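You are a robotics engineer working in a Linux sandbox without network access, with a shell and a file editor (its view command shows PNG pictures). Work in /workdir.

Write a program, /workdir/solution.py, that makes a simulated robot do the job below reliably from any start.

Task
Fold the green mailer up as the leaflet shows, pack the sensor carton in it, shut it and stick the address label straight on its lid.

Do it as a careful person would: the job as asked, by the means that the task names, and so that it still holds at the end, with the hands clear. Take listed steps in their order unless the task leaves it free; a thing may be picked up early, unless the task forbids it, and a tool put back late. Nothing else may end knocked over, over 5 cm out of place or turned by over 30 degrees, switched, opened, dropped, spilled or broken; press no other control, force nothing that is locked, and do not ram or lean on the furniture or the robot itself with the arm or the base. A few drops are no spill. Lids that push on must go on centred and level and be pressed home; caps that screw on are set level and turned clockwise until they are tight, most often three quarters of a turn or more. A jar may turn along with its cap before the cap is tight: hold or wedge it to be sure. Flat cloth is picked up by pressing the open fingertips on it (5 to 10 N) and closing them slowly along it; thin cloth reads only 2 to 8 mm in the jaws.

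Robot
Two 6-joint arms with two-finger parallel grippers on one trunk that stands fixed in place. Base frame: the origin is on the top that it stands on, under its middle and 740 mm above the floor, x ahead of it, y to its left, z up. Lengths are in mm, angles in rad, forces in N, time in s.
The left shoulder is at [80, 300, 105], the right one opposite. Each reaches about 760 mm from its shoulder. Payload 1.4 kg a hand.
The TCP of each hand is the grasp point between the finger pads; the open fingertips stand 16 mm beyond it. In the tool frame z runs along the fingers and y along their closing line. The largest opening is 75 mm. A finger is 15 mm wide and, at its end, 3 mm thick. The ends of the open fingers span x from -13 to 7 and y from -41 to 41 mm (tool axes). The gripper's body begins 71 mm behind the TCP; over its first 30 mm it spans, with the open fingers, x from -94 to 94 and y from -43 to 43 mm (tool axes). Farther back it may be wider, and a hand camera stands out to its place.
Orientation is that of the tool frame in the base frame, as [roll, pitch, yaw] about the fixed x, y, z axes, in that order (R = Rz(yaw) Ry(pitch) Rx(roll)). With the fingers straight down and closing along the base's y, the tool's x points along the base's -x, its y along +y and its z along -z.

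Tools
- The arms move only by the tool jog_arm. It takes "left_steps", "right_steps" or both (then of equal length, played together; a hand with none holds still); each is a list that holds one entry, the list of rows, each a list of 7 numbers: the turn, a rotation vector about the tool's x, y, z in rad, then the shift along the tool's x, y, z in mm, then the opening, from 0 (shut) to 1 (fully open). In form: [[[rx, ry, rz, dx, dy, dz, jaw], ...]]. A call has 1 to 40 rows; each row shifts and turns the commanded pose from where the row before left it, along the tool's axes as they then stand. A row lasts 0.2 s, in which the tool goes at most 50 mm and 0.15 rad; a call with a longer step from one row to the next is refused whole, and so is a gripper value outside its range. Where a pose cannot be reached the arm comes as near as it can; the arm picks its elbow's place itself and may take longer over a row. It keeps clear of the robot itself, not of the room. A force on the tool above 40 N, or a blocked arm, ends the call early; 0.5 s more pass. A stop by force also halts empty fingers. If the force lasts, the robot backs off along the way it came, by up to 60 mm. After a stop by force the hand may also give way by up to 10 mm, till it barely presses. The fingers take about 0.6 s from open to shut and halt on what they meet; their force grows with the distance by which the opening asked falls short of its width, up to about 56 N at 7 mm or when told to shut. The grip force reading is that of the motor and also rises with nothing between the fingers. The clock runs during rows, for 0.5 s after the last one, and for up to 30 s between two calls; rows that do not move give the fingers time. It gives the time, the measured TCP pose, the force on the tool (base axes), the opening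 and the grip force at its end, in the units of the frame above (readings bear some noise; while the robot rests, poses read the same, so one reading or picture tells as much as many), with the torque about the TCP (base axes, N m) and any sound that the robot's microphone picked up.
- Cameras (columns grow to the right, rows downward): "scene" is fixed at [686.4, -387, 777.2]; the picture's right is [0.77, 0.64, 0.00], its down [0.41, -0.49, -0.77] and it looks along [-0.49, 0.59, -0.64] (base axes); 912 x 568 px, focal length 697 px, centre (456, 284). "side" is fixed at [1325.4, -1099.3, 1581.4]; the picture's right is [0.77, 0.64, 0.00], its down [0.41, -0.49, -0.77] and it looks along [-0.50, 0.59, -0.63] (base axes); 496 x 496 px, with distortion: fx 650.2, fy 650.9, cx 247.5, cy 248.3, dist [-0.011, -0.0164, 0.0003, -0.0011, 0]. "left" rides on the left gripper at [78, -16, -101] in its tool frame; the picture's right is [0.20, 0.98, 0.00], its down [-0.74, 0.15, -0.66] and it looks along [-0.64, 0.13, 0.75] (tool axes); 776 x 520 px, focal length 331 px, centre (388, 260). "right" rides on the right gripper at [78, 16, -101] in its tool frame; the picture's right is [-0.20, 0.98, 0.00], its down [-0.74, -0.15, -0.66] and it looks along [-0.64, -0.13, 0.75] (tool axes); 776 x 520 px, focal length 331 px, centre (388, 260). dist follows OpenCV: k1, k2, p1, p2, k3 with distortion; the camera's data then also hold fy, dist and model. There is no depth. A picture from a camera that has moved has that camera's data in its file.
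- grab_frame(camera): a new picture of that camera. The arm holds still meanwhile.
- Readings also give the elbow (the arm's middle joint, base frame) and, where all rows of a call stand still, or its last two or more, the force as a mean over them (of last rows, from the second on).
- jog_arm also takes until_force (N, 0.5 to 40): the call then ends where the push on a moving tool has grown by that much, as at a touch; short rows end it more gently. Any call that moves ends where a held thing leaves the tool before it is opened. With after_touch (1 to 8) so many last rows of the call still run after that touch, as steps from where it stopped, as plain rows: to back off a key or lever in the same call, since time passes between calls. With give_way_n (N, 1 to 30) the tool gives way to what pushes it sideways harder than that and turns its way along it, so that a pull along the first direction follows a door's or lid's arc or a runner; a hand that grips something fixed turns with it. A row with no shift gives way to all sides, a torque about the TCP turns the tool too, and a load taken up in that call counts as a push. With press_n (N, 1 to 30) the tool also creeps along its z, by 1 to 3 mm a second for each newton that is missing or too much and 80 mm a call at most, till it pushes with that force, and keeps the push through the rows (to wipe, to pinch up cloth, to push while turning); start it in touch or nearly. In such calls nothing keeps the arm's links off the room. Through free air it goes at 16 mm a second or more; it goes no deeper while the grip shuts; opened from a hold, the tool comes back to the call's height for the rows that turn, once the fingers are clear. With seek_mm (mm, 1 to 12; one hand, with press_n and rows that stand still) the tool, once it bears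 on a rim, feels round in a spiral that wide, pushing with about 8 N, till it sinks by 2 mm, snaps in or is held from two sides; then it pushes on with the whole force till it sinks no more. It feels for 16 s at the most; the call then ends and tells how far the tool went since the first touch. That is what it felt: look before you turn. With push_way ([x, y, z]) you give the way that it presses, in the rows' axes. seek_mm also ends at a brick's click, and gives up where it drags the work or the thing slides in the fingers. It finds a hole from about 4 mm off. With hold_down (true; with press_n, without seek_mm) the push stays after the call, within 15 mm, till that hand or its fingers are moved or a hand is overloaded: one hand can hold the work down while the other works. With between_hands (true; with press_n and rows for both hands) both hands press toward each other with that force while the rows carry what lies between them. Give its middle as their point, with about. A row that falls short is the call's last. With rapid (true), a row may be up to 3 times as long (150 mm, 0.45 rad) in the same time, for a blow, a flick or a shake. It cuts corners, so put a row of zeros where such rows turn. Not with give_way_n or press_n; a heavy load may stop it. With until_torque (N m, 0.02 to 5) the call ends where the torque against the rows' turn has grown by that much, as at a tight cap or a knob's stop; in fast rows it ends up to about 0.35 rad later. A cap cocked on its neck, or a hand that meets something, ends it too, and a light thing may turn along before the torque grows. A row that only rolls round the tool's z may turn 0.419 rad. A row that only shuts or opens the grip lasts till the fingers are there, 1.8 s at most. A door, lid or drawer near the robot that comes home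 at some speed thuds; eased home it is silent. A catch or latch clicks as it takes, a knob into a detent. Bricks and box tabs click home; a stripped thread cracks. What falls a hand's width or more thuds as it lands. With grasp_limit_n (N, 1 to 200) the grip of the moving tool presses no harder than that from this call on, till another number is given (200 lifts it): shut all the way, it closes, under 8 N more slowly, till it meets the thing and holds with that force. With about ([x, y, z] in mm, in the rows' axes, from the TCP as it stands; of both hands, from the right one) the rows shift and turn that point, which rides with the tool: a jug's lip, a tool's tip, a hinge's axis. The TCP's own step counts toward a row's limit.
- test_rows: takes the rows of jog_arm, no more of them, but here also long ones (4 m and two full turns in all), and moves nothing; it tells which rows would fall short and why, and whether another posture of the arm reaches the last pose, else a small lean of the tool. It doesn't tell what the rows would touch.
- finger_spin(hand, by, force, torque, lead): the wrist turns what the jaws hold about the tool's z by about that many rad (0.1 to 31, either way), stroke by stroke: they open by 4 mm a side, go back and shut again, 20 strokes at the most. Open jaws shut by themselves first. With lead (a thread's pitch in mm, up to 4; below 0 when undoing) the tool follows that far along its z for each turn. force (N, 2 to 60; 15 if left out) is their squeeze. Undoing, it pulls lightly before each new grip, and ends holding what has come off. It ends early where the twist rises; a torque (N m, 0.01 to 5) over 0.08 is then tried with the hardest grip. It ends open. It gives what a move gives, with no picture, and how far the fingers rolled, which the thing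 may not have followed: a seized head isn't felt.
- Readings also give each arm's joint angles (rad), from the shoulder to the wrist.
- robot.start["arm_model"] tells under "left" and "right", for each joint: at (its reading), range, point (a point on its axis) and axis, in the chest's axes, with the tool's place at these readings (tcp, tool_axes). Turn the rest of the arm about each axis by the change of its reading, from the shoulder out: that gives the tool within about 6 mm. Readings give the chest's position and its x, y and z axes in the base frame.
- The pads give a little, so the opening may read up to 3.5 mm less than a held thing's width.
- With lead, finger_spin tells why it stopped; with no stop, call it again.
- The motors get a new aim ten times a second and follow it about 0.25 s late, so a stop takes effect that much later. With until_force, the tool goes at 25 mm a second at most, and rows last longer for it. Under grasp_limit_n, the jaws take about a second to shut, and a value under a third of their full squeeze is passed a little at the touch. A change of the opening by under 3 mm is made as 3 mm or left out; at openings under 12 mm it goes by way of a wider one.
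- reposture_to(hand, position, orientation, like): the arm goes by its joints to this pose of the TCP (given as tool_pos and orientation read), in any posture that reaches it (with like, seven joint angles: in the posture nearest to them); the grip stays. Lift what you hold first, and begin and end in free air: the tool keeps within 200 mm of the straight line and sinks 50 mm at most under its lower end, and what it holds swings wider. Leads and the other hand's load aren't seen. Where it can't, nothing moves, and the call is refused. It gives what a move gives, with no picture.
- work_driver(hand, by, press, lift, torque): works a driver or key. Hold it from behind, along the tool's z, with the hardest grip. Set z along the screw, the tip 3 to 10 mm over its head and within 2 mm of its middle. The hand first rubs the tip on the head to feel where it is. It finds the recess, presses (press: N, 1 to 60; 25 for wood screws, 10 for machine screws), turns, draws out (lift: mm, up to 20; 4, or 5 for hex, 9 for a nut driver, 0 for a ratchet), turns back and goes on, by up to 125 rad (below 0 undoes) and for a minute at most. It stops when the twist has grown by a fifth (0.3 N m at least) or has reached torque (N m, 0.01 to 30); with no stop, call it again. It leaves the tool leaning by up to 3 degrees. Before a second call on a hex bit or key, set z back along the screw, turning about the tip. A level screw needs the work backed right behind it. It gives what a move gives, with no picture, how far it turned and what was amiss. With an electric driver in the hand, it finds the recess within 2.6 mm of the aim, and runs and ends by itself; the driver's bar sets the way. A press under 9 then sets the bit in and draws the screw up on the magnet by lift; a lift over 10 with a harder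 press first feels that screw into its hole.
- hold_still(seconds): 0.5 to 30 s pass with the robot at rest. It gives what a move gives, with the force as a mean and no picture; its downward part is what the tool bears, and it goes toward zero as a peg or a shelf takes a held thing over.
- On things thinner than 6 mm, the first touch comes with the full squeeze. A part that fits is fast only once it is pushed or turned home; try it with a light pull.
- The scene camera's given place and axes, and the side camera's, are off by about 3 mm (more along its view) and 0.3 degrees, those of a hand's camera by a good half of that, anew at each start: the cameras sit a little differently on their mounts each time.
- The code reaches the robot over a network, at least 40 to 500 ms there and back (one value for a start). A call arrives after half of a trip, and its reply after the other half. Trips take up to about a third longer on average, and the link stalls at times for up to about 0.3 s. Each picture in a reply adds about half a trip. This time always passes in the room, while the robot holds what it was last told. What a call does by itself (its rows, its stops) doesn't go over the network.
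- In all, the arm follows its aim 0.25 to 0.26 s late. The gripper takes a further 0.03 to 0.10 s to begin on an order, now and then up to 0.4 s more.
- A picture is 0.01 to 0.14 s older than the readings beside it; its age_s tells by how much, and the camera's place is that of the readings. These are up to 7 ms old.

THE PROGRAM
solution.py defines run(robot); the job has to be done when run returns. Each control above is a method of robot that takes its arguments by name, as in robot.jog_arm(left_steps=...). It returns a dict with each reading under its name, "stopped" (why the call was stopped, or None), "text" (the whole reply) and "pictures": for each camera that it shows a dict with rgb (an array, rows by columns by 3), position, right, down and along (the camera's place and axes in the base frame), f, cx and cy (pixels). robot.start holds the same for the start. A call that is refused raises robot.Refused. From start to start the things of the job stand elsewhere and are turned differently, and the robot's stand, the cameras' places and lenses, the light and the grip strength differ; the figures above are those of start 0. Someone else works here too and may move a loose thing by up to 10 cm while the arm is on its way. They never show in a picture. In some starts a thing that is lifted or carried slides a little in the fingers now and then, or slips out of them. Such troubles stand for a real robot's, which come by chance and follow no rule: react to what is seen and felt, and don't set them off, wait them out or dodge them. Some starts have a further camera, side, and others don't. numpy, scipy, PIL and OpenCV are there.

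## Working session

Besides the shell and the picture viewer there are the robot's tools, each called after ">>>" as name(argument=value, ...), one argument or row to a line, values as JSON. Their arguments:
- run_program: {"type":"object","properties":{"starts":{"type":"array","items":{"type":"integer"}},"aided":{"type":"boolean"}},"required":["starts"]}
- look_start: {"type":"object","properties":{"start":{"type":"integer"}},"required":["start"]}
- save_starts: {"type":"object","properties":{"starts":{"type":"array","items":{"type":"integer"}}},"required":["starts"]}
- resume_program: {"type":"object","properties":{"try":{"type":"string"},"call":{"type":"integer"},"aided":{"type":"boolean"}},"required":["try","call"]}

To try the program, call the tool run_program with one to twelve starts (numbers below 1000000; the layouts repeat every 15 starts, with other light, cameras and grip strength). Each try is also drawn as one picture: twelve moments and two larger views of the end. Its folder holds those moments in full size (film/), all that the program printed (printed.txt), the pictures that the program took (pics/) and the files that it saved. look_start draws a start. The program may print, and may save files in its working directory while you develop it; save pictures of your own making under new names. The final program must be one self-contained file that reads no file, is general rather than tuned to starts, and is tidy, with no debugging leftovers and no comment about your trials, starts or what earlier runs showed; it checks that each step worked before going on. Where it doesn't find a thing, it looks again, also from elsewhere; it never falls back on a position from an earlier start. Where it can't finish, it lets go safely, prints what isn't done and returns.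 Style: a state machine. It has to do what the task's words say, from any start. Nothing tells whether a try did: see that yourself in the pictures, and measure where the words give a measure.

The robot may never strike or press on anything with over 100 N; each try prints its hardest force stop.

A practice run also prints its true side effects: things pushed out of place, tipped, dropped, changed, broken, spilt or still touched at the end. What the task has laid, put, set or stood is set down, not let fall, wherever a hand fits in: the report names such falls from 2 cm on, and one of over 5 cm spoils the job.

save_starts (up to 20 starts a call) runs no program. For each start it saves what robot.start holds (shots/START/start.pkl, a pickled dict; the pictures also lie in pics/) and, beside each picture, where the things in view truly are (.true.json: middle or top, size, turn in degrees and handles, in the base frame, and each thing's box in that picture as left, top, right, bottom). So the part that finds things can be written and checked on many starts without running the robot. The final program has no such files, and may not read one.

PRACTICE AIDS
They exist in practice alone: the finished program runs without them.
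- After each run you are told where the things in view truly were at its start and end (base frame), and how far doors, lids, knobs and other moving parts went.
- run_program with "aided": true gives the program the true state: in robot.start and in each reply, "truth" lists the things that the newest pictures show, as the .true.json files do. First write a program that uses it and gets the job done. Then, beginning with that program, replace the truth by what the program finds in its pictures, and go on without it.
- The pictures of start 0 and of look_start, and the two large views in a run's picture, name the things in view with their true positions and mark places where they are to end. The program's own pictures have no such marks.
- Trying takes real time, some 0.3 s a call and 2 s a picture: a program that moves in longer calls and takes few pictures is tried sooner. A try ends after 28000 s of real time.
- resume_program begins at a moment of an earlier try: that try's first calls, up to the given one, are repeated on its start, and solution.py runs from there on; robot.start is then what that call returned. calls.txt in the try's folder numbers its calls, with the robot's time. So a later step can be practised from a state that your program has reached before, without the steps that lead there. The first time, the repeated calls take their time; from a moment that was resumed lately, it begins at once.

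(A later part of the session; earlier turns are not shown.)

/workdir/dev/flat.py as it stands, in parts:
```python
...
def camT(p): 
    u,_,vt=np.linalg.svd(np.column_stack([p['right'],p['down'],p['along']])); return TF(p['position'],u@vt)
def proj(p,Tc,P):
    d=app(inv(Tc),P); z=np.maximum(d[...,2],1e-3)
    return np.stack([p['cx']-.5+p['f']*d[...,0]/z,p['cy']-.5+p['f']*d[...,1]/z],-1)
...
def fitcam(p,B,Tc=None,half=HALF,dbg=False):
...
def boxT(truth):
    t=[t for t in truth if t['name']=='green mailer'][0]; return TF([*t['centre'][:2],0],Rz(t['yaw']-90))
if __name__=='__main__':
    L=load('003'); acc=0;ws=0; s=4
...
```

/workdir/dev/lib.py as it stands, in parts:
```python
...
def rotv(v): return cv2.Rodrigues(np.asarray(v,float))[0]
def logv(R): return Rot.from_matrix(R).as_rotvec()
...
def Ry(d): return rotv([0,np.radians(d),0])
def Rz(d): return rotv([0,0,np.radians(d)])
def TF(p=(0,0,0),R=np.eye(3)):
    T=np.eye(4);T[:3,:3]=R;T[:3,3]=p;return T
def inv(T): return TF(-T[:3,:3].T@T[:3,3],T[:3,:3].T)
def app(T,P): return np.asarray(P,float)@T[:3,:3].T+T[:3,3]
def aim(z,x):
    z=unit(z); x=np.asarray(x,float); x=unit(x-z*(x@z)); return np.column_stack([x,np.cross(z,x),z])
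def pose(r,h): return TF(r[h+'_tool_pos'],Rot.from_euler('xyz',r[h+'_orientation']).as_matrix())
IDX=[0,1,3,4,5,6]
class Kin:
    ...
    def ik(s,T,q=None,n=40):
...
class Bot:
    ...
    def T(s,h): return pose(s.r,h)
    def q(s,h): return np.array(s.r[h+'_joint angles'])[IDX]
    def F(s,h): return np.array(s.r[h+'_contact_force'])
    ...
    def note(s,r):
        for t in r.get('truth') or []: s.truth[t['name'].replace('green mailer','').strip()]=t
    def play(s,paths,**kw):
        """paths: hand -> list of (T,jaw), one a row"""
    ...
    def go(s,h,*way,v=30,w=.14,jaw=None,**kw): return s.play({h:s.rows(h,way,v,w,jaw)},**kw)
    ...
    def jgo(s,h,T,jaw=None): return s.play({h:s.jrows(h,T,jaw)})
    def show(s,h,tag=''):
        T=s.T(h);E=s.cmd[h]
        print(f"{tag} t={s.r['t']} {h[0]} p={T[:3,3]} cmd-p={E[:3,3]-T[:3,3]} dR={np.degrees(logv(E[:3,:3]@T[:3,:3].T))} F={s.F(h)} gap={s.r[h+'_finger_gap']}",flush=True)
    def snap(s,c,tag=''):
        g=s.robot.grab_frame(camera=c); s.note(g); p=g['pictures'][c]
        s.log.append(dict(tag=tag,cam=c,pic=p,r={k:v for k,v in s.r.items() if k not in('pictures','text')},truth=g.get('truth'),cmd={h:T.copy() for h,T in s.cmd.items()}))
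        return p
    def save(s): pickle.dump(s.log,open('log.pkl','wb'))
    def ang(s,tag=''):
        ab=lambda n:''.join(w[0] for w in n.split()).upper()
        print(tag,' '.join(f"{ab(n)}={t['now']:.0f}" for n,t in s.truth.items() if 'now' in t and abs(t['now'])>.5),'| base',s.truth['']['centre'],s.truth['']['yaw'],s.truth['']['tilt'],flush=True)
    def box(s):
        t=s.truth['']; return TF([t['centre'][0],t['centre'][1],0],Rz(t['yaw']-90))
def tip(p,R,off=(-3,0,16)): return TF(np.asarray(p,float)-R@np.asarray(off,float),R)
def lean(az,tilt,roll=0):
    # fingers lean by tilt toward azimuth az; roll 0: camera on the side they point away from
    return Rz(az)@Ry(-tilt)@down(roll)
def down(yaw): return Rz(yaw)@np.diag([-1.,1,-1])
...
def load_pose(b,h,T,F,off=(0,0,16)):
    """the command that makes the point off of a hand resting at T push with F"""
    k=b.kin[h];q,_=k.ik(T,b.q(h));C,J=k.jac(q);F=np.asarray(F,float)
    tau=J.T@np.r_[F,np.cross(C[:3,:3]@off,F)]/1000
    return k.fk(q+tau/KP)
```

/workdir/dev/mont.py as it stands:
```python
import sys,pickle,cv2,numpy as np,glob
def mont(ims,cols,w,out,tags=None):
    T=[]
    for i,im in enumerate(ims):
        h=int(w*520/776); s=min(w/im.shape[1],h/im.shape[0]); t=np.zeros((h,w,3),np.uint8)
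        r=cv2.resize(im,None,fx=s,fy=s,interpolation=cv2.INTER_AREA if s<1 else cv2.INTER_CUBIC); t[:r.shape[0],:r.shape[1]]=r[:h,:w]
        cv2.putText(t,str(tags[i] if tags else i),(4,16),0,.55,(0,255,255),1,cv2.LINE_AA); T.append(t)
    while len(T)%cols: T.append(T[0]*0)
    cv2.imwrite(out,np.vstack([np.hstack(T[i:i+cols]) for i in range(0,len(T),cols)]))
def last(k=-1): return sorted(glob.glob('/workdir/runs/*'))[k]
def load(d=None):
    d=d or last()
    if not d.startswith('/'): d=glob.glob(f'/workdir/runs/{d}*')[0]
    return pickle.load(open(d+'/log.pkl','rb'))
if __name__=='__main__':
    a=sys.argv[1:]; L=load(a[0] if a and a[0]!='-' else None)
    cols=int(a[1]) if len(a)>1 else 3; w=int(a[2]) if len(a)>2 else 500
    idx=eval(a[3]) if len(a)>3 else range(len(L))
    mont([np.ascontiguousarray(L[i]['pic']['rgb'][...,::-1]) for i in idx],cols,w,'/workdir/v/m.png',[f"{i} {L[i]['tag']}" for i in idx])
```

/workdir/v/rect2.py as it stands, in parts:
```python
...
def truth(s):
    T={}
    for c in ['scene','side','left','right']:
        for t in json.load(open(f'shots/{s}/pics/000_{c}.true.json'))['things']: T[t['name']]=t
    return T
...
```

>>> run_program(
  starts=[8],
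  aided=true,
)

```text
start 8: the program crashed; ended at 38 s after 19 calls; force stops 0; side effects: none; picture: runs/013_start8/film.png
truly, at the start (base frame, mm): green mailer middle [192.0, 220.0, 2.0], turned 81.0 degrees; sensor carton middle [122.0, -114.0, 16.0], turned 89.0 degrees; green mailer inside top [188.0, 221.0, 3.0], turned 81.0 degrees; address label middle [130.0, 556.0, 75.0], turned 89.0 degrees; green mailer right front ear middle [292.0, 316.0, 2.0], turned to -0.0 degrees (shut 90.0, open 0.0); green mailer front wall middle [276.0, 207.0, 2.0], turned to 0.0 degrees (shut 90.0, open 0.0); green mailer right outer wall middle [210.0, 337.0, 2.0], turned to -0.0 degrees (shut 90.0, open 0.0); green mailer right wall top middle [214.0, 369.0, 2.0], turned to 0.0 degrees (shut 90.0, open 0.0); green mailer right inner wall middle [219.0, 400.0, 2.0], turned to 0.0 degrees (shut 90.0, open 0.0); green mailer left front ear middle [258.0, 99.0, 2.0], turned to -0.0 degrees (shut 90.0, open 0.0); green mailer right back ear middle [125.0, 342.0, 2.0], turned to 0.0 degrees (shut 90.0, open 0.0); green mailer left outer wall middle [174.0, 104.0, 2.0], turned to -0.0 degrees (shut 90.0, open 0.0); green mailer back wall middle [107.0, 233.0, 2.0], turned to -0.0 degrees (shut 90.0, open 0.0); green mailer left wall top middle [169.0, 72.0, 2.0], turned to 0.0 degrees (shut 90.0, open 0.0); green mailer left inner wall middle [164.0, 41.0, 2.0], turned to 0.0 degrees (shut 90.0, open 0.0); green mailer left back ear middle [92.0, 125.0, 2.0], turned to 0.0 degrees (shut 90.0, open 0.0)
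truly, at the end (base frame, mm): green mailer middle [270.0, 115.0, 2.0], turned 66.0 degrees; sensor carton middle [119.0, -117.0, 16.0], turned 91.0 degrees; green mailer inside top [266.0, 116.0, 3.0], turned 66.0 degrees; address label middle [130.0, 556.0, 75.0], turned 89.0 degrees; green mailer front wall middle [348.0, 80.0, 2.0], turned to 0.1 degrees (shut 90.0, open 0.0); green mailer right front ear middle [392.0, 180.0, 2.0], turned to 0.1 degrees (shut 90.0, open 0.0); green mailer right outer wall middle [318.0, 222.0, 2.0], turned to 0.1 degrees (shut 90.0, open 0.0); green mailer left front ear middle [302.0, -20.0, 2.0], turned to 0.0 degrees (shut 90.0, open 0.0); green mailer back wall middle [192.0, 150.0, 2.0], turned to 0.0 degrees (shut 90.0, open 0.0); green mailer left outer wall middle [222.0, 8.0, 2.0], turned to 0.1 degrees (shut 90.0, open 0.0); green mailer right wall top middle [332.0, 251.0, 2.0], turned to 0.0 degrees (shut 90.0, open 0.0); green mailer left wall top middle [209.0, -22.0, 2.0], turned to 0.1 degrees (shut 90.0, open 0.0); green mailer right back ear middle [238.0, 249.0, 2.0], turned to 0.3 degrees (shut 90.0, open 0.0); green mailer left back ear middle [148.0, 49.0, 2.0], turned to 0.1 degrees (shut 90.0, open 0.0); green mailer right inner wall middle [345.0, 280.0, 2.0], turned to 0.0 degrees (shut 90.0, open 0.0); green mailer left inner wall middle [196.0, -51.0, 2.0], turned to 0.0 degrees (shut 90.0, open 0.0)
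truly, parts that move: green mailer right front ear turns from 90 (shut) to 0 (open) degrees: -0 at the start, -0 to 0.1 on the way, 0.1 at the end; green mailer front wall turns from 90 (shut) to 0 (open) degrees: 0 at the start, 0 to 0.1 on the way, 0.1 at the end; green mailer right outer wall turns from 90 (shut) to 0 (open) degrees: -0 at the start, -0 to 0.1 on the way, 0.1 at the end; green mailer right wall top turns from 90 (shut) to 0 (open) degrees: 0 at the start, 0 to 0 on the way, 0 at the end; green mailer right inner wall turns from 90 (shut) to 0 (open) degrees: 0 at the start, 0 to 0 on the way, 0 at the end; green mailer left front ear turns from 90 (shut) to 0 (open) degrees: -0 at the start, -0 to -0 on the way, 0 at the end; green mailer right back ear turns from 90 (shut) to 0 (open) degrees: 0 at the start, 0 to 0.3 on the way, 0.3 at the end; green mailer left outer wall turns from 90 (shut) to 0 (open) degrees: -0 at the start, -0 to 0.1 on the way, 0.1 at the end
corr left 133 0.35 [-2.8  1.7  0.6] [-0.3  0.6 -3.3]
down [27.4 -1.9  3.1] [-0.7 -0.1  5.8]   | base [192.0, 220.0, 2.0] 81.0 0
drag [41.1  0.4  2.7] [-2.9 -0.9  5.3]   | base [247.0, 219.0, 2.0] 83.0 0
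drag [ 43.6 -17.9   2.9] [-1.6  4.3  4.9]   | base [269.0, 181.0, 2.0] 79.0 0
drag [ 43.5 -17.7   3. ] [-0.7 -1.   5.6]   | base [269.0, 181.0, 2.0] 79.0 0
drag [ 51.7 -35.6   3.8] [-1.9  3.5  3.7]   | base [294.0, 118.0, 2.0] 68.0 0
drag [ 42.7 -41.4   4.4] [3.1 0.3 5.6]   | base [270.0, 115.0, 2.0] 66.0 0
UNREACH left [ 0.6 -0.1  1.9  1.3  1.6 -2.6] -9
Traceback (most recent call last):
  File "solution.py", line 3, in run
    def run(robot): exp.run(robot)
                    ~~~~~~~^^^^^^^
  File "/workdir/dev/exp.py", line 24, in run
    b.jgo(L,TF((310,100,120),down(yaw))); b.snap(R,f'hand{yaw}')
    ~~~~~^^^^^^^^^^^^^^^^^^^^^^^^^^^^^^^
  File "/workdir/dev/lib.py", line 96, in jgo
    def jgo(s,h,T,jaw=None): return s.play({h:s.jrows(h,T,jaw)})
                                    ~~~~~~^^^^^^^^^^^^^^^^^^^^^^
  File "/workdir/dev/lib.py", line 65, in play
    if m<0.01: s.save(); raise RuntimeError(f'unreachable {h} {T[:3,3]} {np.round(q,2).tolist()} {m}')
                         ^^^^^^^^^^^^^^^^^^^^^^^^^^^^^^^^^^^^^^^^^^^^^^^^^^^^^^^^^^^^^^^^^^^^^^^^^^^^^
RuntimeError: unreachable left [321.1 159.2 124.3] [0.62, 0.0, 1.82, 1.31, 1.57, -2.07] -0.01067413961381769
```

```bash
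cd /workdir; cat > dev/exp.py <<'E'
from lib import *
import flat,cal
def run(robot):
    b=Bot(robot); L,R='left','right'; b.test=False
    CT=inv(pose(robot.start,R))@flat.camT(robot.start['pictures'][R])
    b.jgo(R,TF((310,-220,200),aim((0,1,-.03),(0,0,1))@Rz(270))@inv(CT))
    for yaw in (0,-90):
        b.jgo(L,TF((310,100,120),down(yaw))); b.snap(R,f'hand{yaw}')
    b.jgo(L,TF((310,100,120),down(-90)),jaw=0); b.snap(R,f'shut')
    b.save()
E
```

```text
(no output)
```

>>> run_program(
  starts=[8],
)

```text
start 8: the program ran to its end; ended at 12 s after 7 calls; force stops 0; side effects: none; picture: runs/014_start8/film.png
truly, at the start (base frame, mm): green mailer middle [192.0, 220.0, 2.0], turned 81.0 degrees; sensor carton middle [122.0, -114.0, 16.0], turned 89.0 degrees; green mailer inside top [188.0, 221.0, 3.0], turned 81.0 degrees; address label middle [130.0, 556.0, 75.0], turned 89.0 degrees; green mailer right front ear middle [292.0, 316.0, 2.0], turned to -0.0 degrees (shut 90.0, open 0.0); green mailer front wall middle [276.0, 207.0, 2.0], turned to 0.0 degrees (shut 90.0, open 0.0); green mailer right outer wall middle [210.0, 337.0, 2.0], turned to -0.0 degrees (shut 90.0, open 0.0); green mailer right wall top middle [214.0, 369.0, 2.0], turned to 0.0 degrees (shut 90.0, open 0.0); green mailer right inner wall middle [219.0, 400.0, 2.0], turned to 0.0 degrees (shut 90.0, open 0.0); green mailer left front ear middle [258.0, 99.0, 2.0], turned to -0.0 degrees (shut 90.0, open 0.0); green mailer right back ear middle [125.0, 342.0, 2.0], turned to 0.0 degrees (shut 90.0, open 0.0); green mailer left outer wall middle [174.0, 104.0, 2.0], turned to -0.0 degrees (shut 90.0, open 0.0); green mailer back wall middle [107.0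, 233.0, 2.0], turned to -0.0 degrees (shut 90.0, open 0.0); green mailer left wall top middle [169.0, 72.0, 2.0], turned to 0.0 degrees (shut 90.0, open 0.0); green mailer left inner wall middle [164.0, 41.0, 2.0], turned to 0.0 degrees (shut 90.0, open 0.0); green mailer left back ear middle [92.0, 125.0, 2.0], turned to 0.0 degrees (shut 90.0, open 0.0)
truly, at the end (base frame, mm): green mailer middle [192.0, 220.0, 2.0], turned 81.0 degrees; sensor carton middle [122.0, -114.0, 16.0], turned 89.0 degrees; green mailer inside top [188.0, 221.0, 3.0], turned 81.0 degrees; address label middle [130.0, 556.0, 75.0], turned 89.0 degrees; green mailer left front ear middle [258.0, 99.0, 2.0], turned to -0.0 degrees (shut 90.0, open 0.0); green mailer front wall middle [276.0, 207.0, 2.0], turned to 0.0 degrees (shut 90.0, open 0.0); green mailer left outer wall middle [174.0, 104.0, 2.0], turned to -0.0 degrees (shut 90.0, open 0.0); green mailer left wall top middle [169.0, 72.0, 2.0], turned to 0.0 degrees (shut 90.0, open 0.0); green mailer left inner wall middle [164.0, 41.0, 2.0], turned to 0.0 degrees (shut 90.0, open 0.0); green mailer right front ear middle [292.0, 316.0, 2.0], turned to -0.0 degrees (shut 90.0, open 0.0); green mailer left back ear middle [92.0, 125.0, 2.0], turned to 0.0 degrees (shut 90.0, open 0.0); green mailer back wall middle [107.0, 233.0, 2.0], turned to -0.0 degrees (shut 90.0, open 0.0); green mailer right outer wall middle [210.0, 337.0, 2.0], turned to -0.0 degrees (shut 90.0, open 0.0); green mailer right wall top middle [214.0, 369.0, 2.0], turned to 0.0 degrees (shut 90.0, open 0.0); green mailer right back ear middle [125.0, 342.0, 2.0], turned to 0.0 degrees (shut 90.0, open 0.0); green mailer left lid wing middle [8.0, 149.0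, 2.0], turned to 0.0 degrees (shut 90.0, open 0.0)
truly, parts that move: green mailer right front ear turns from 90 (shut) to 0 (open) degrees: -0 at the start, -0 to -0 on the way, -0 at the end; green mailer front wall turns from 90 (shut) to 0 (open) degrees: 0 at the start, 0 to 0 on the way, 0 at the end; green mailer right outer wall turns from 90 (shut) to 0 (open) degrees: -0 at the start, -0 to -0 on the way, -0 at the end; green mailer right wall top turns from 90 (shut) to 0 (open) degrees: 0 at the start, 0 to 0 on the way, 0 at the end; green mailer right inner wall turns from 90 (shut) to 0 (open) degrees: 0 at the start, 0 to 0 on the way, 0 at the end; green mailer left front ear turns from 90 (shut) to 0 (open) degrees: -0 at the start, -0 to -0 on the way, -0 at the end; green mailer right back ear turns from 90 (shut) to 0 (open) degrees: 0 at the start, 0 to 0 on the way, 0 at the end; green mailer left outer wall turns from 90 (shut) to 0 (open) degrees: -0 at the start, -0 to -0 on the way, -0 at the end
```

```bash
cd /workdir/dev; cat > hand.py <<'E'
from lib import *
import flat
from mont import load
L=load(); out=[]
for l in L:
    p=l['pic']; T=pose(l['r'],'left'); Tc=flat.camT(p); s=2
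    ax=0 if l['tag']=='hand0' else 1
    a,z=np.meshgrid(np.arange(-160 if ax==0 else -110,130 if ax==0 else 110,1/s),np.arange(-280,40,1/s))
    P=np.zeros(a.shape+(3,));P[...,ax]=a;P[...,2]=z
    x=flat.proj(p,Tc,app(T,P)).astype(np.float32); im=cv2.remap(p['rgb'][...,::-1],x[...,0],x[...,1],cv2.INTER_CUBIC)
    im=(255*(im/255.)**.55).astype(np.uint8)
    for g in range(-300,300,50):
        c=int((g-a.min())*s); r=int((g-z.min())*s)
        cv2.line(im,(c,0),(c,999),(0,0,255),1); cv2.line(im,(0,r),(999,r),(0,0,255),1); cv2.putText(im,str(g),(c+2,12),0,.4,(255,0,0)); cv2.putText(im,str(g),(2,r-2),0,.4,(255,0,0))
    out.append(im)
cv2.imwrite('../v/m.png',np.hstack(out))
E
python3 hand.py
```

```text
(no output)
```

View /workdir/v/m.png

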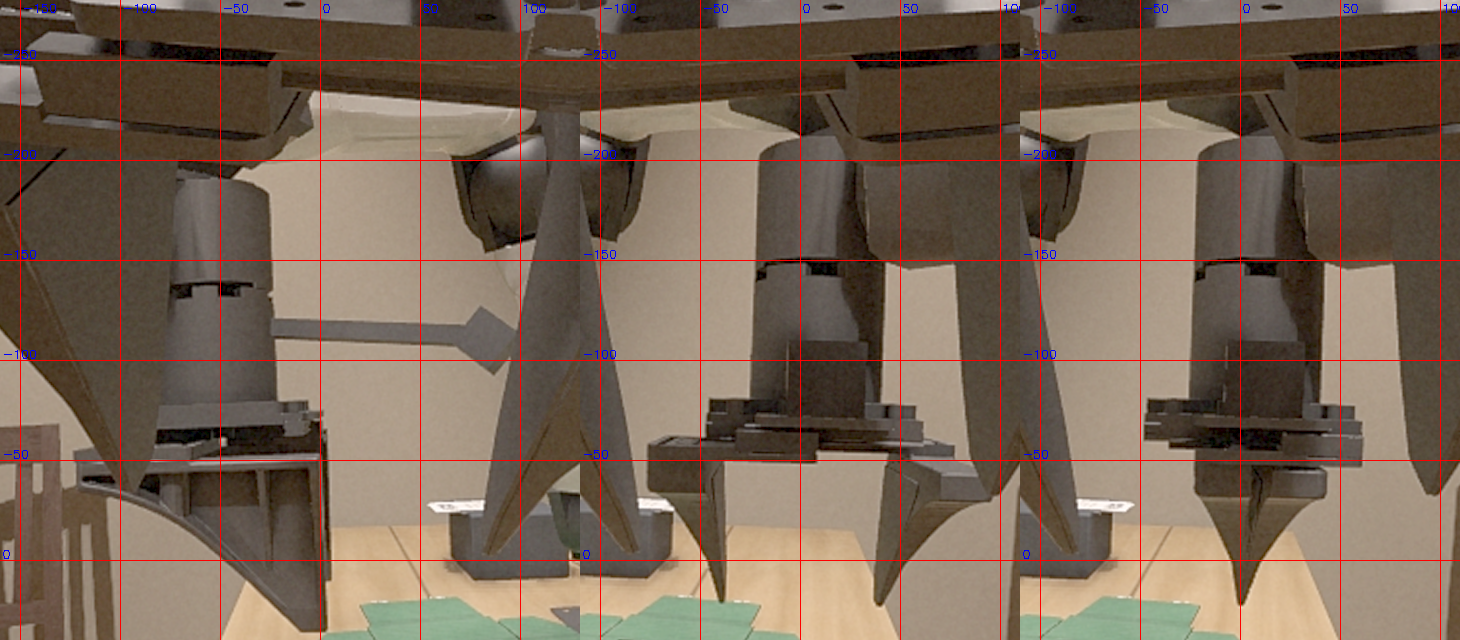

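```bash
cd /workdir; cat > dev/exp.py <<'E'
from lib import *
import flat,cal
def corr(b,h,B):
    p=b.snap(h,'cal'); Tc,n,e=flat.fitcam(p,B); T=b.T(h); Tt=Tc@inv(flat.camT(p))@T
    print('corr',h,n,round(e,2),Tt[:3,3]-T[:3,3],np.degrees(logv(T[:3,:3].T@Tt[:3,:3]))); return inv(Tt)@T
def run(robot):
    b=Bot(robot); L,R='left','right'; b.test=False
    b.snap('scene'); B=cal.boxT(b.log[-1]['truth']); Y=b.truth['']['yaw']-90; W=lambda *p: app(B,p)
    U,V=B[:3,0],B[:3,1]; v0=-40
    R0=down(Y-90); s=np.sign(R0[:,1]@U)
    off=lambda g:np.array([-3,-s*g/2,16])
    Rt=lambda a: rotv(-V*np.radians(a))@R0
    b.jgo(L,tip(W(45,v0,60),Rt(-2.3),off(75)),jaw=1); C=corr(b,L,B)
    g=lambda u,z,a,gap: tip(W(u,v0,z),Rt(a),off(gap))@C
    def st(t):
        T=inv(B)@b.T(L)@inv(C); gap=b.r['left_finger_gap']
        print(t,app(T,off(gap)),app(T,off(-gap)),b.F(L),gap,b.r['left_gripper_force'],end=' '); b.ang()
    b.go(L,g(46,10,-2.3,75)); st('above')
    T=g(46,3,-2.3,75)
    b.go(L,load_pose(b,L,T,(0,0,-24),off(55)),v=8); st('down')
    b.play({L:[(b.cmd[L],0)]*5},grasp_limit_n=11); st('shut')
    gap=b.r['left_finger_gap']; p=app(b.T(L)@inv(C),off(gap)); u=app(inv(B),p)[0]
    for A in ((0,4,8),(12,16,20),(24,28,32)):
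        b.go(L,*[load_pose(b,L,g(u,3,a,gap),(0,0,-24),off(gap)) for a in A],v=20,w=.1); st(f'a{A[-1]}')
    b.snap('scene')
    b.play({L:[(b.cmd[L],1)]*3},grasp_limit_n=200); st('open')
    b.go(L,g(u-4,3,32,75),g(u-4,10,32,75),g(47,18,-10,75)); st('back')
    b.go(L,g(47,14,-10,75)); st('low'); b.snap(L,'low')
    for gap,z,u in ((60,14,52),(45,16,56),(30,20,58),(20,27,58),(12,33,57),(0,38,56)):
        b.go(L,g(u,z,-10,gap),jaw=gap/75); st('scoop')
    b.snap('scene')
    for a in (0,17):
        b.go(L,load_pose(b,L,g(56.5-38*np.sin(np.radians(a)),38*np.cos(np.radians(a)),a,0),(0,0,-4))); st('over')
    b.play({L:[(b.cmd[L],.7)]*3}); st('open')
    for i in range(2): b.r=robot.hold_still(seconds=5); b.note(b.r); b.ang('wait')
    b.snap(L,'end');b.snap('scene')
    b.save()
E
```

```text
(no output)
```

>>> run_program(
  starts=[8],
  aided=true,
)

```text
start 8: the program ran to its end; ended at 46 s after 28 calls; force stops 0; side effects: none; picture: runs/015_start8/film.png
truly, at the start (base frame, mm): green mailer middle [192.0, 220.0, 2.0], turned 81.0 degrees; sensor carton middle [122.0, -114.0, 16.0], turned 89.0 degrees; green mailer inside top [188.0, 221.0, 3.0], turned 81.0 degrees; address label middle [130.0, 556.0, 75.0], turned 89.0 degrees; green mailer right front ear middle [292.0, 316.0, 2.0], turned to -0.0 degrees (shut 90.0, open 0.0); green mailer front wall middle [276.0, 207.0, 2.0], turned to 0.0 degrees (shut 90.0, open 0.0); green mailer right outer wall middle [210.0, 337.0, 2.0], turned to -0.0 degrees (shut 90.0, open 0.0); green mailer right wall top middle [214.0, 369.0, 2.0], turned to 0.0 degrees (shut 90.0, open 0.0); green mailer right inner wall middle [219.0, 400.0, 2.0], turned to 0.0 degrees (shut 90.0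, open 0.0); green mailer left front ear middle [258.0, 99.0, 2.0], turned to -0.0 degrees (shut 90.0, open 0.0); green mailer right back ear middle [125.0, 342.0, 2.0], turned to 0.0 degrees (shut 90.0, open 0.0); green mailer left outer wall middle [174.0, 104.0, 2.0], turned to -0.0 degrees (shut 90.0, open 0.0); green mailer back wall middle [107.0, 233.0, 2.0], turned to -0.0 degrees (shut 90.0, open 0.0); green mailer left wall top middle [169.0, 72.0, 2.0], turned to 0.0 degrees (shut 90.0, open 0.0); green mailer left inner wall middle [164.0, 41.0, 2.0], turned to 0.0 degrees (shut 90.0, open 0.0); green mailer left back ear middle [92.0, 125.0, 2.0], turned to 0.0 degrees (shut 90.0, open 0.0)
truly, at the end (base frame, mm): green mailer middle [160.0, 227.0, 2.0], turned 80.0 degrees; sensor carton middle [122.0, -114.0, 16.0], turned 89.0 degrees; green mailer inside top [156.0, 228.0, 3.0], turned 80.0 degrees; address label middle [130.0, 556.0, 75.0], turned 89.0 degrees; green mailer front wall middle [240.0, 214.0, 16.0], turned to 31.0 degrees (shut 90.0, open 0.0); green mailer left front ear middle [221.0, 106.0, 16.0], turned to 0.0 degrees (shut 90.0, open 0.0); green mailer left outer wall middle [140.0, 112.0, 2.0], turned to 0.1 degrees (shut 90.0, open 0.0); green mailer left wall top middle [135.0, 80.0, 2.0], turned to -0.0 degrees (shut 90.0, open 0.0); green mailer right front ear middle [258.0, 322.0, 16.0], turned to -0.0 degrees (shut 90.0, open 0.0); green mailer back wall middle [76.0, 242.0, 2.0], turned to 0.0 degrees (shut 90.0, open 0.0); green mailer left inner wall middle [129.0, 48.0, 2.0], turned to -0.0 degrees (shut 90.0, open 0.0); green mailer right outer wall middle [181.0, 343.0, 2.0], turned to 0.1 degrees (shut 90.0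, open 0.0); green mailer left back ear middle [59.0, 134.0, 2.0], turned to 0.2 degrees (shut 90.0, open 0.0); green mailer right wall top middle [186.0, 375.0, 2.0], turned to -0.0 degrees (shut 90.0, open 0.0); green mailer right back ear middle [96.0, 350.0, 2.0], turned to 0.1 degrees (shut 90.0, open 0.0); green mailer right inner wall middle [191.0, 406.0, 2.0], turned to -0.0 degrees (shut 90.0, open 0.0)
truly, parts that move: green mailer right front ear turns from 90 (shut) to 0 (open) degrees: -0 at the start, -0 to -0 on the way, -0 at the end; green mailer front wall turns from 90 (shut) to 0 (open) degrees: 0 at the start, 0 to 67.4 on the way, 31 at the end; green mailer right outer wall turns from 90 (shut) to 0 (open) degrees: -0 at the start, -0.1 to 0.1 on the way, 0.1 at the end; green mailer right wall top turns from 90 (shut) to 0 (open) degrees: 0 at the start, 0 to 0 on the way, -0 at the end; green mailer right inner wall turns from 90 (shut) to 0 (open) degrees: 0 at the start, 0 to 0 on the way, -0 at the end; green mailer left front ear turns from 90 (shut) to 0 (open) degrees: -0 at the start, -0 to -0 on the way, 0 at the end; green mailer right back ear turns from 90 (shut) to 0 (open) degrees: 0 at the start, 0 to 0.1 on the way, 0.1 at the end; green mailer left outer wall turns from 90 (shut) to 0 (open) degrees: -0 at the start, -0 to 0.2 on the way, 0.1 at the end
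corr left 117 0.37 [-1.3  3.2 -0.7] [-0.2 -0.1 -3.1]
above [ 45.9 -40.3  11.7] [121.1 -40.3   9. ] [ 0.2 -0.3  0.1] 75.2 0.2   | base [192.0, 220.0, 2.0] 81.0 0
down [ 46.7 -42.7   0.4] [121.5 -42.5  -2.3] [-3.7  0.3 21.9] 74.8 0.0   | base [192.0, 220.0, 2.0] 81.0 0
shut [ 51.6 -43.    0.3] [116.4 -42.9  -2.2] [-0.1 -0.4 22.2] 64.8 11.0   | base [194.0, 220.0, 2.0] 81.0 0
a8 [ 50.4 -43.8   0.9] [114.3 -43.8   9. ] [ 0.6 -0.5 22.7] 64.4 9.0  FW=11 | base [194.0, 220.0, 2.0] 81.0 0
a20 [ 48.1 -42.7  -0.2] [108.4 -42.6  19.8] [ 1.1 -0.7 23.4] 63.6 7.7  FW=25 | base [194.0, 220.0, 2.0] 81.0 0
a32 [ 47.  -41.5  -1.9] [100.5 -41.6  28.6] [ 1.1  0.4 20.4] 61.6 7.6  FW=38 | base [194.0, 220.0, 2.0] 81.0 0
open [ 46.6 -41.6  -2.1] [109.5 -41.6  36.1] [ 1.9  0.2 21.9] 73.6 0.0  FW=14 | base [194.0, 220.0, 2.0] 81.0 0
back [ 46. -40.  17.] [119.3 -40.5   4.7] [-0.6  0.1  0.2] 74.4 0.1  FW=14 | base [194.0, 220.0, 2.0] 81.0 0
low [ 46.6 -39.8  14.5] [119.8 -40.2   1.6] [-0.7  1.2 -0.1] 74.4 0.1  FW=14 | base [194.0, 220.0, 2.0] 81.0 0
scoop [ 53.4 -40.3  13.1] [112.2 -40.8   2.9] [-0.2 -0.2  0.4] 59.6 0.2  FW=14 | base [194.0, 220.0, 2.0] 81.0 0
scoop [ 61.4 -40.4  14.6] [105.6 -40.7   7.3] [0.5 0.3 0.1] 44.8 0.3  FW=14 | base [188.0, 222.0, 3.0] 81.0 1
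scoop [ 68.  -42.3  18.5] [ 97.3 -42.8  14.3] [ 2.2  0.3 -0.3] 29.6 0.1  FW=15 BW=1 | base [181.0, 222.0, 5.0] 81.0 2
scoop [ 67.4 -42.1  24.8] [ 87.2 -42.3  21.9] [ 1.8 -0.9 -1.2] 20.0 0.2  FW=19 BW=2 | base [172.0, 224.0, 7.0] 81.0 3
scoop [ 64.8 -41.3  31.5] [ 77.9 -41.5  29.5] [ 1.7 -0.7  0.4] 13.2 6.1  FW=28 BW=3 | base [167.0, 226.0, 6.0] 81.0 3
scoop [ 59.  -40.8  38.6] [ 66.5 -40.9  37.4] [1.8 0.  1.2] 7.6 32.9  FW=43 BW=2 | base [165.0, 227.0, 4.0] 80.0 2
over [ 55.3 -41.8  38.5] [ 62.9 -41.9  38.5] [ 1.8 -1.1  6.2] 7.6 32.3  FW=54 | base [165.0, 227.0, 2.0] 80.0 0
over [ 45.3 -42.4  43.9] [ 52.9 -42.4  46.4] [-0.8 -0.6 12.5] 8.0 35.5  FW=67 | base [165.0, 227.0, 2.0] 80.0 0
open [ 13.4 -37.5  22.6] [ 64.  -38.   36.1] [-0.3 -0.1  0.1] 52.4 0.0  FW=31 | base [160.0, 227.0, 2.0] 80.0 0
wait FW=31 | base [160.0, 227.0, 2.0] 80.0 0
wait FW=31 | base [160.0, 227.0, 2.0] 80.0 0
```

```bash
cd /workdir; cat > dev/exp.py <<'E'
from lib import *
import flat,cal
def corr(b,h,B):
    p=b.snap(h,'cal'); Tc,n,e=flat.fitcam(p,B); T=b.T(h); Tt=Tc@inv(flat.camT(p))@T
    print('corr',h,n,round(e,2),Tt[:3,3]-T[:3,3],np.degrees(logv(T[:3,:3].T@Tt[:3,:3]))); return inv(Tt)@T
def run(robot):
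    st0=pickle.load(open('/workdir/shots/8/start.pkl','rb'))
    b=Bot(robot,st0); L,R='left','right'; b.test=False
    b.snap('scene'); B=b.box(); Y=b.truth['']['yaw']-90; W=lambda *p: app(B,p)
    U,V=B[:3,0],B[:3,1]; v0=-40
    C=TF((0,0,0),rotv(np.radians([.2,.1,3.1]))); D=TF((1.3,-3.2,.7))
    R0=down(-90); G=lambda u,z,a,v=v0: D@B@tip((u,v,z),Ry(-a)@R0)@C
    def st(t,h=L):
        T=inv(b.box())@inv(D)@b.T(h)@inv(C); print(t,app(T,(-3,0,16)),b.F(h),b.r[h+'_finger_gap'],b.r[h+'_gripper_force'],end=' '); b.ang()
    b.go(L,G(70,55,0),G(85,50,-5),jaw=1); b.go(L,G(85,8,-5)); st('low')
    for gap,z,u in ((55,8,85),(40,10,80),(28,14,72),(18,19,65),(0,24,58)):
        b.go(L,G(u,z,-5),jaw=gap/75); st('scoop')
    b.go(L,G(56.5,24,0)); st('vertical')
    B0=B; B=TF((310,70,0))
    H=inv(B0)@G.__call__(56.5,24,0) if 0 else None
    b.go(L,G(56.5,26,0),v=20); st('dragged'); b.snap('scene')
    b.go(L,G(56.5,24,0),jaw=1); st('open'); b.go(L,G(90,70,0)); st('up'); b.snap(L)
    b.save()
E
```

```text
(no output)
```

>>> resume_program(
  try="015_start8",
  call=28,
  aided=true,
)

```text
start 8: the program ran to its end; ended at 60 s after 14 calls; force stops 0; side effects: none; picture: runs/016_start8/film.png
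truly, at the start (base frame, mm): green mailer middle [192.0, 220.0, 2.0], turned 81.0 degrees; sensor carton middle [122.0, -114.0, 16.0], turned 89.0 degrees; green mailer inside top [188.0, 221.0, 3.0], turned 81.0 degrees; address label middle [130.0, 556.0, 75.0], turned 89.0 degrees; green mailer right front ear middle [292.0, 316.0, 2.0], turned to -0.0 degrees (shut 90.0, open 0.0); green mailer front wall middle [276.0, 207.0, 2.0], turned to 0.0 degrees (shut 90.0, open 0.0); green mailer right outer wall middle [210.0, 337.0, 2.0], turned to -0.0 degrees (shut 90.0, open 0.0); green mailer right wall top middle [214.0, 369.0, 2.0], turned to 0.0 degrees (shut 90.0, open 0.0); green mailer right inner wall middle [219.0, 400.0, 2.0], turned to 0.0 degrees (shut 90.0, open 0.0); green mailer left front ear middle [258.0, 99.0, 2.0], turned to -0.0 degrees (shut 90.0, open 0.0); green mailer right back ear middle [125.0, 342.0, 2.0], turned to 0.0 degrees (shut 90.0, open 0.0); green mailer left outer wall middle [174.0, 104.0, 2.0], turned to -0.0 degrees (shut 90.0, open 0.0); green mailer back wall middle [107.0, 233.0, 2.0], turned to -0.0 degrees (shut 90.0, open 0.0); green mailer left wall top middle [169.0, 72.0, 2.0], turned to 0.0 degrees (shut 90.0, open 0.0); green mailer left inner wall middle [164.0, 41.0, 2.0], turned to 0.0 degrees (shut 90.0, open 0.0); green mailer left back ear middle [92.0, 125.0, 2.0], turned to 0.0 degrees (shut 90.0, open 0.0)
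truly, at the end (base frame, mm): green mailer middle [279.0, 80.0, 2.0], turned 86.0 degrees; sensor carton middle [122.0, -114.0, 16.0], turned 89.0 degrees; green mailer inside top [275.0, 80.0, 3.0], turned 86.0 degrees; address label middle [130.0, 556.0, 75.0], turned 89.0 degrees; green mailer front wall middle [357.0, 75.0, 20.0], turned to 41.1 degrees (shut 90.0, open 0.0); green mailer left front ear middle [349.0, -34.0, 20.0], turned to 0.0 degrees (shut 90.0, open 0.0); green mailer left outer wall middle [271.0, -37.0, 2.0], turned to 0.0 degrees (shut 90.0, open 0.0); green mailer right front ear middle [363.0, 185.0, 20.0], turned to -0.0 degrees (shut 90.0, open 0.0); green mailer left wall top middle [269.0, -70.0, 2.0], turned to -0.0 degrees (shut 90.0, open 0.0); green mailer left inner wall middle [267.0, -101.0, 2.0], turned to -0.0 degrees (shut 90.0, open 0.0); green mailer right outer wall middle [286.0, 197.0, 2.0], turned to 0.0 degrees (shut 90.0, open 0.0); green mailer back wall middle [193.0, 85.0, 2.0], turned to 0.0 degrees (shut 90.0, open 0.0); green mailer left back ear middle [188.0, -24.0, 2.0], turned to 0.2 degrees (shut 90.0, open 0.0); green mailer right wall top middle [288.0, 230.0, 2.0], turned to -0.0 degrees (shut 90.0, open 0.0); green mailer right inner wall middle [290.0, 261.0, 2.0], turned to -0.0 degrees (shut 90.0, open 0.0); green mailer right back ear middle [202.0, 195.0, 2.0], turned to 0.1 degrees (shut 90.0, open 0.0)
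truly, parts that move: green mailer right front ear turns from 90 (shut) to 0 (open) degrees: -0 at the start, -0 to -0 on the way, -0 at the end; green mailer front wall turns from 90 (shut) to 0 (open) degrees: 0 at the start, 0 to 79.1 on the way, 41.1 at the end; green mailer right outer wall turns from 90 (shut) to 0 (open) degrees: -0 at the start, -0.1 to 0.2 on the way, 0 at the end; green mailer right wall top turns from 90 (shut) to 0 (open) degrees: 0 at the start, 0 to 0 on the way, -0 at the end; green mailer right inner wall turns from 90 (shut) to 0 (open) degrees: 0 at the start, 0 to 0 on the way, -0 at the end; green mailer left front ear turns from 90 (shut) to 0 (open) degrees: -0 at the start, -0 to -0 on the way, 0 at the end; green mailer right back ear turns from 90 (shut) to 0 (open) degrees: 0 at the start, 0 to 0.1 on the way, 0.1 at the end; green mailer left outer wall turns from 90 (shut) to 0 (open) degrees: -0 at the start, -0 to 0.3 on the way, 0 at the end
low [ 85.1 -40.9  10.5] [ 0.7 -0.6  0.5] 75.2 0.0  FW=31 | base [160.0, 227.0, 2.0] 80.0 0
scoop [ 84.1 -40.8   8.5] [ 0.5 -0.3  0.7] 55.2 0.0  FW=31 | base [160.0, 227.0, 2.0] 80.0 0
scoop [ 82.6 -41.8  10.2] [0.4 0.3 0.7] 40.0 0.5  FW=31 | base [160.0, 227.0, 2.0] 80.0 0
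scoop [ 83.4 -42.1  14.9] [ 1.7 -0.7  0.6] 28.0 0.4  FW=39 | base [155.0, 227.0, 2.0] 80.0 0
  TEXT ['stopped in row 1 (left hand): the held thing left the tool; the commanded pose is now the measured one']
STOP stopped in row 1 (left hand): the held thing left the tool; the commanded pose is now the measured one
scoop [ 79.5 -42.9  23.7] [-0.4  0.4  0.3] 17.2 7.8  FW=54 | base [153.0, 229.0, 2.0] 80.0 0
scoop [ 65.9 -42.4  30.2] [ 0.9 -0.3  6.4] 6.4 8.5  FW=74 | base [153.0, 229.0, 2.0] 80.0 0
vertical [ 63.6 -42.5  31.1] [ 0.2 -0.1  6.2] 6.4 8.9  FW=79 | base [153.0, 229.0, 2.0] 80.0 0
dragged [ 65.9 -41.4  31.6] [-3.   2.5  1.5] 6.4 7.7  FW=78 | base [291.0, 82.0, 2.0] 88.0 0
open [ 89.2 -43.5  24.5] [-1.6  0.1 -0.3] 74.8 0.2  FW=41 | base [279.0, 80.0, 2.0] 86.0 0
up [122.8 -41.7  70.4] [-2.1  2.2  0. ] 74.8 0.1  FW=41 | base [279.0, 80.0, 2.0] 86.0 0
```

```bash
cd /workdir; cat >> dev/lib.py <<'E'
def sweep_pt(th,tau,L,dep,M):
    """tip place and force in the (outward, up) plane of a hinge for a flap at th; the finger face leans out by tau"""
    t,a=np.radians(th),np.radians(tau); d=np.array([np.cos(t),np.sin(t)]); n=np.array([-d[1],d[0]]); f=np.array([np.sin(a),np.cos(a)])
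    if th<90-tau:
        p=d*L-n*1.5-f*dep; k=np.radians(max(0,90-tau-th-25)); F=(n-d*np.tan(k))*M/L
    else: p=d*(L-dep)-n*1.5; F=n*M/(L-dep)
    return p,F
E
cat > dev/exp.py <<'E'
from lib import *
import flat,cal
def corr(b,h,B):
    p=b.snap(h,'cal'); Tc,n,e=flat.fitcam(p,B); T=b.T(h); Tt=Tc@inv(flat.camT(p))@T
    print('corr',h,n,round(e,2),Tt[:3,3]-T[:3,3],np.degrees(logv(T[:3,:3].T@Tt[:3,:3]))); return inv(Tt)@T
def run(robot):
    st0=pickle.load(open('/workdir/shots/8/start.pkl','rb'))
    b=Bot(robot,st0); L,R='left','right'
    b.snap('scene'); B=b.box(); Y=b.truth['']['yaw']-90; W=lambda *p: app(B,p)
    U,V=B[:3,0],B[:3,1]; v0=60; tau=8; lead=(2,0,16)
    RL=Ry(tau)@down(0)
    b.jgo(L,B@tip((125,v0,70),RL,lead),jaw=0); CL=corr(b,L,B)
    RR=lean(90,30,0)
    b.jgo(R,B@tip((-30,-45,60),RR),jaw=0); CR=corr(b,R,B)
    T=B@tip((-30,-45,3),RR)@CR
    b.go(R,TF((0,0,5))@T,v=15);b.go(R,load_pose(b,R,T,(0,0,-15)),v=8); b.show(R,'hold'); b.ang()
    def st(t,h=L):
        T=inv(b.box())@b.T(h)@inv(CL); print(t,app(T,lead),b.F(h),end=' '); b.ang()
    def at(th,M,dep=12):
        p,F=sweep_pt(th,tau,58,dep,M); T=B@tip((56.5+p[0],v0,1.5+p[1]),RL,lead)@CL
        return load_pose(b,L,T,U*F[0]+(0,0,F[1]),lead)
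    b.go(L,TF(U*6)@at(41,0)); st('start')
    b.go(L,*[at(a,min(250,(a-38)*8)) for a in range(41,91,7)],v=15); st('90')
    b.go(L,*[at(a,250) for a in range(90,111,10)],v=15); st('110')
    b.go(L,*[at(a,max(0,250-(110-a)*7)) for a in range(110,54,-11)],v=15); st('free')
    b.go(L,*[at(a,min(250,(a-55)*7)) for a in range(60,131,10)],v=15); st('130')
    b.go(L,*[at(a,max(0,250-(130-a)*7)) for a in range(130,69,-10)],v=15); st('free')
    b.go(L,*[at(a,min(250,(a-70)*7)) for a in range(70,131,10)],v=15); st('130')
    b.r=robot.hold_still(seconds=10); b.note(b.r); st('held')
    b.go(L,*[at(a,max(0,250-(130-a)*7)) for a in range(130,69,-10)],v=15); st('free'); b.snap('scene')
    b.save()
E
```

```text
(no output)
```

>>> resume_program(
  try="016_start8",
  call=42,
  aided=true,
)

```text
start 8: the program crashed; ended at 60 s after 1 calls; force stops 0; side effects: none; picture: runs/017_start8/film.png
truly, at the start (base frame, mm): green mailer middle [192.0, 220.0, 2.0], turned 81.0 degrees; sensor carton middle [122.0, -114.0, 16.0], turned 89.0 degrees; green mailer inside top [188.0, 221.0, 3.0], turned 81.0 degrees; address label middle [130.0, 556.0, 75.0], turned 89.0 degrees; green mailer right front ear middle [292.0, 316.0, 2.0], turned to -0.0 degrees (shut 90.0, open 0.0); green mailer front wall middle [276.0, 207.0, 2.0], turned to 0.0 degrees (shut 90.0, open 0.0); green mailer right outer wall middle [210.0, 337.0, 2.0], turned to -0.0 degrees (shut 90.0, open 0.0); green mailer right wall top middle [214.0, 369.0, 2.0], turned to 0.0 degrees (shut 90.0, open 0.0); green mailer right inner wall middle [219.0, 400.0, 2.0], turned to 0.0 degrees (shut 90.0, open 0.0); green mailer left front ear middle [258.0, 99.0, 2.0], turned to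 -0.0 degrees (shut 90.0, open 0.0); green mailer right back ear middle [125.0, 342.0, 2.0], turned to 0.0 degrees (shut 90.0, open 0.0); green mailer left outer wall middle [174.0, 104.0, 2.0], turned to -0.0 degrees (shut 90.0, open 0.0); green mailer back wall middle [107.0, 233.0, 2.0], turned to -0.0 degrees (shut 90.0, open 0.0); green mailer left wall top middle [169.0, 72.0, 2.0], turned to 0.0 degrees (shut 90.0, open 0.0); green mailer left inner wall middle [164.0, 41.0, 2.0], turned to 0.0 degrees (shut 90.0, open 0.0); green mailer left back ear middle [92.0, 125.0, 2.0], turned to 0.0 degrees (shut 90.0, open 0.0)
truly, at the end (base frame, mm): green mailer middle [279.0, 80.0, 2.0], turned 86.0 degrees; sensor carton middle [122.0, -114.0, 16.0], turned 89.0 degrees; green mailer inside top [275.0, 80.0, 3.0], turned 86.0 degrees; address label middle [130.0, 556.0, 75.0], turned 89.0 degrees; green mailer front wall middle [357.0, 75.0, 20.0], turned to 41.1 degrees (shut 90.0, open 0.0); green mailer left front ear middle [349.0, -34.0, 20.0], turned to 0.0 degrees (shut 90.0, open 0.0); green mailer left outer wall middle [271.0, -37.0, 2.0], turned to 0.0 degrees (shut 90.0, open 0.0); green mailer right front ear middle [363.0, 185.0, 20.0], turned to -0.0 degrees (shut 90.0, open 0.0); green mailer left wall top middle [269.0, -70.0, 2.0], turned to -0.0 degrees (shut 90.0, open 0.0); green mailer left inner wall middle [267.0, -101.0, 2.0], turned to -0.0 degrees (shut 90.0, open 0.0); green mailer right outer wall middle [286.0, 197.0, 2.0], turned to 0.0 degrees (shut 90.0, open 0.0); green mailer back wall middle [193.0, 85.0, 2.0], turned to 0.0 degrees (shut 90.0, open 0.0); green mailer left back ear middle [188.0, -24.0, 2.0], turned to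 0.2 degrees (shut 90.0, open 0.0); green mailer right wall top middle [288.0, 230.0, 2.0], turned to -0.0 degrees (shut 90.0, open 0.0); green mailer right inner wall middle [290.0, 261.0, 2.0], turned to -0.0 degrees (shut 90.0, open 0.0); green mailer right back ear middle [202.0, 195.0, 2.0], turned to 0.1 degrees (shut 90.0, open 0.0)
truly, parts that move: green mailer right front ear turns from 90 (shut) to 0 (open) degrees: -0 at the start, -0 to -0 on the way, -0 at the end; green mailer front wall turns from 90 (shut) to 0 (open) degrees: 0 at the start, 0 to 79.1 on the way, 41.1 at the end; green mailer right outer wall turns from 90 (shut) to 0 (open) degrees: -0 at the start, -0 to 0.2 on the way, 0 at the end; green mailer right wall top turns from 90 (shut) to 0 (open) degrees: 0 at the start, 0 to 0 on the way, -0 at the end; green mailer right inner wall turns from 90 (shut) to 0 (open) degrees: 0 at the start, 0 to 0 on the way, -0 at the end; green mailer left front ear turns from 90 (shut) to 0 (open) degrees: -0 at the start, -0 to -0 on the way, 0 at the end; green mailer right back ear turns from 90 (shut) to 0 (open) degrees: 0 at the start, 0 to 0.1 on the way, 0.1 at the end; green mailer left outer wall turns from 90 (shut) to 0 (open) degrees: -0 at the start, -0 to 0.3 on the way, 0 at the end
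UNREACH left [0.4 0.8 0.9 1.6 1.5 0.3] -0.05577725021372082
Traceback (most recent call last):
  File "solution.py", line 3, in run
    def run(robot): exp.run(robot)
                    ~~~~~~~^^^^^^^
  File "/workdir/dev/exp.py", line 12, in run
    b.jgo(L,B@tip((125,v0,70),RL,lead),jaw=0); CL=corr(b,L,B)
    ~~~~~^^^^^^^^^^^^^^^^^^^^^^^^^^^^^^^^^^^^
  File "/workdir/dev/lib.py", line 96, in jgo
    def jgo(s,h,T,jaw=None): return s.play({h:s.jrows(h,T,jaw)})
                                    ~~~~~~^^^^^^^^^^^^^^^^^^^^^^
  File "/workdir/dev/lib.py", line 65, in play
    if m<0.01: s.save(); raise RuntimeError(f'unreachable {h} {T[:3,3]} {np.round(q,2).tolist()} {m}')
                         ^^^^^^^^^^^^^^^^^^^^^^^^^^^^^^^^^^^^^^^^^^^^^^^^^^^^^^^^^^^^^^^^^^^^^^^^^^^^^
RuntimeError: unreachable left [402.7  61.5  86. ] [0.66, 0.82, 0.83, 1.53, 1.56, -0.57] 0.00671447181274476
```

```bash
cd /workdir; cat > dev/dry.py <<'E'
"""python3 dry.py <run prefix> : runs exp.run on a kinematic stand-in that starts from the run's last logged state"""
import sys,io,contextlib
from lib import *
import lib,mont,flat
class Fake:
    dry=True
    def __init__(s,l,st):
        s.start={**st,**l['r']}; s.l=l; s.st=st; s.k={h:Kin(st,h) for h in('left','right')}; s.r=dict(s.start); s.T={h:pose(s.r,h) for h in s.k}; s.low=9
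    def test_rows(s,**a): return {'text':''}
    def hold_still(s,**a): return s.r
    def jog_arm(s,**a):
        s.r=dict(s.r,text='',stopped=None,truth=s.l['truth'])
        for h in s.k:
            q=np.array(s.r[h+'_joint angles'])[IDX]
            for r in a.get(h+'_steps',[[]])[0]:
                s.T[h]=s.T[h]@TF(r[3:6],rotv(r[:3])); q,m=s.k[h].ik(s.T[h],q); s.r[h+'_finger_gap']=75*r[6]; s.low=min(s.low,m)
            s.r[h+'_tool_pos']=s.T[h][:3,3]; s.r[h+'_orientation']=Rot.from_matrix(s.T[h][:3,:3]).as_euler('xyz'); s.r[h+'_joint angles']=np.insert(q,2,0)
        return s.r
    def grab_frame(s,camera): return {'pictures':{camera:s.st['pictures'][camera]},'truth':s.l['truth']}
if __name__=='__main__':
    import exp,glob
    a=sys.argv[1]
    if a.startswith('s'): st=pickle.load(open(f'/workdir/shots/{a[1:]}/start.pkl','rb')); import json; l=dict(r={},truth=json.load(open(glob.glob(f'/workdir/shots/{a[1:]}/pics/*scene*.true.json')[0])))
    else: l=mont.load(a)[int(sys.argv[2]) if len(sys.argv)>2 else -1]; st=pickle.load(open('/workdir/shots/%d/start.pkl'%(int(glob.glob(f'/workdir/runs/{a}*')[0].split('start')[1])%15),'rb'))
    if isinstance(l['truth'],dict): l['truth']=l['truth']['things']
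    exp.corr=lambda *a,**k:np.eye(4); Bot.save=lambda s:None; f=Fake(l,st)
    o=io.StringIO()
    try:
        with contextlib.redirect_stdout(o): exp.run(f)
        print('dry ok, least margin',round(f.low,2))
    except Exception as e:
        import traceback; print(o.getvalue()[-300:]); print([ (t.lineno) for t in traceback.extract_tb(e.__traceback__) if 'exp' in t.filename],repr(e))
E
sed -i 's/RL=Ry(tau)@down(0)/RL=Ry(tau)@Rx(-25)@down(0)/' dev/exp.py; cd dev; python3 dry.py 016
```

```text
dry ok, least margin 0.03
```

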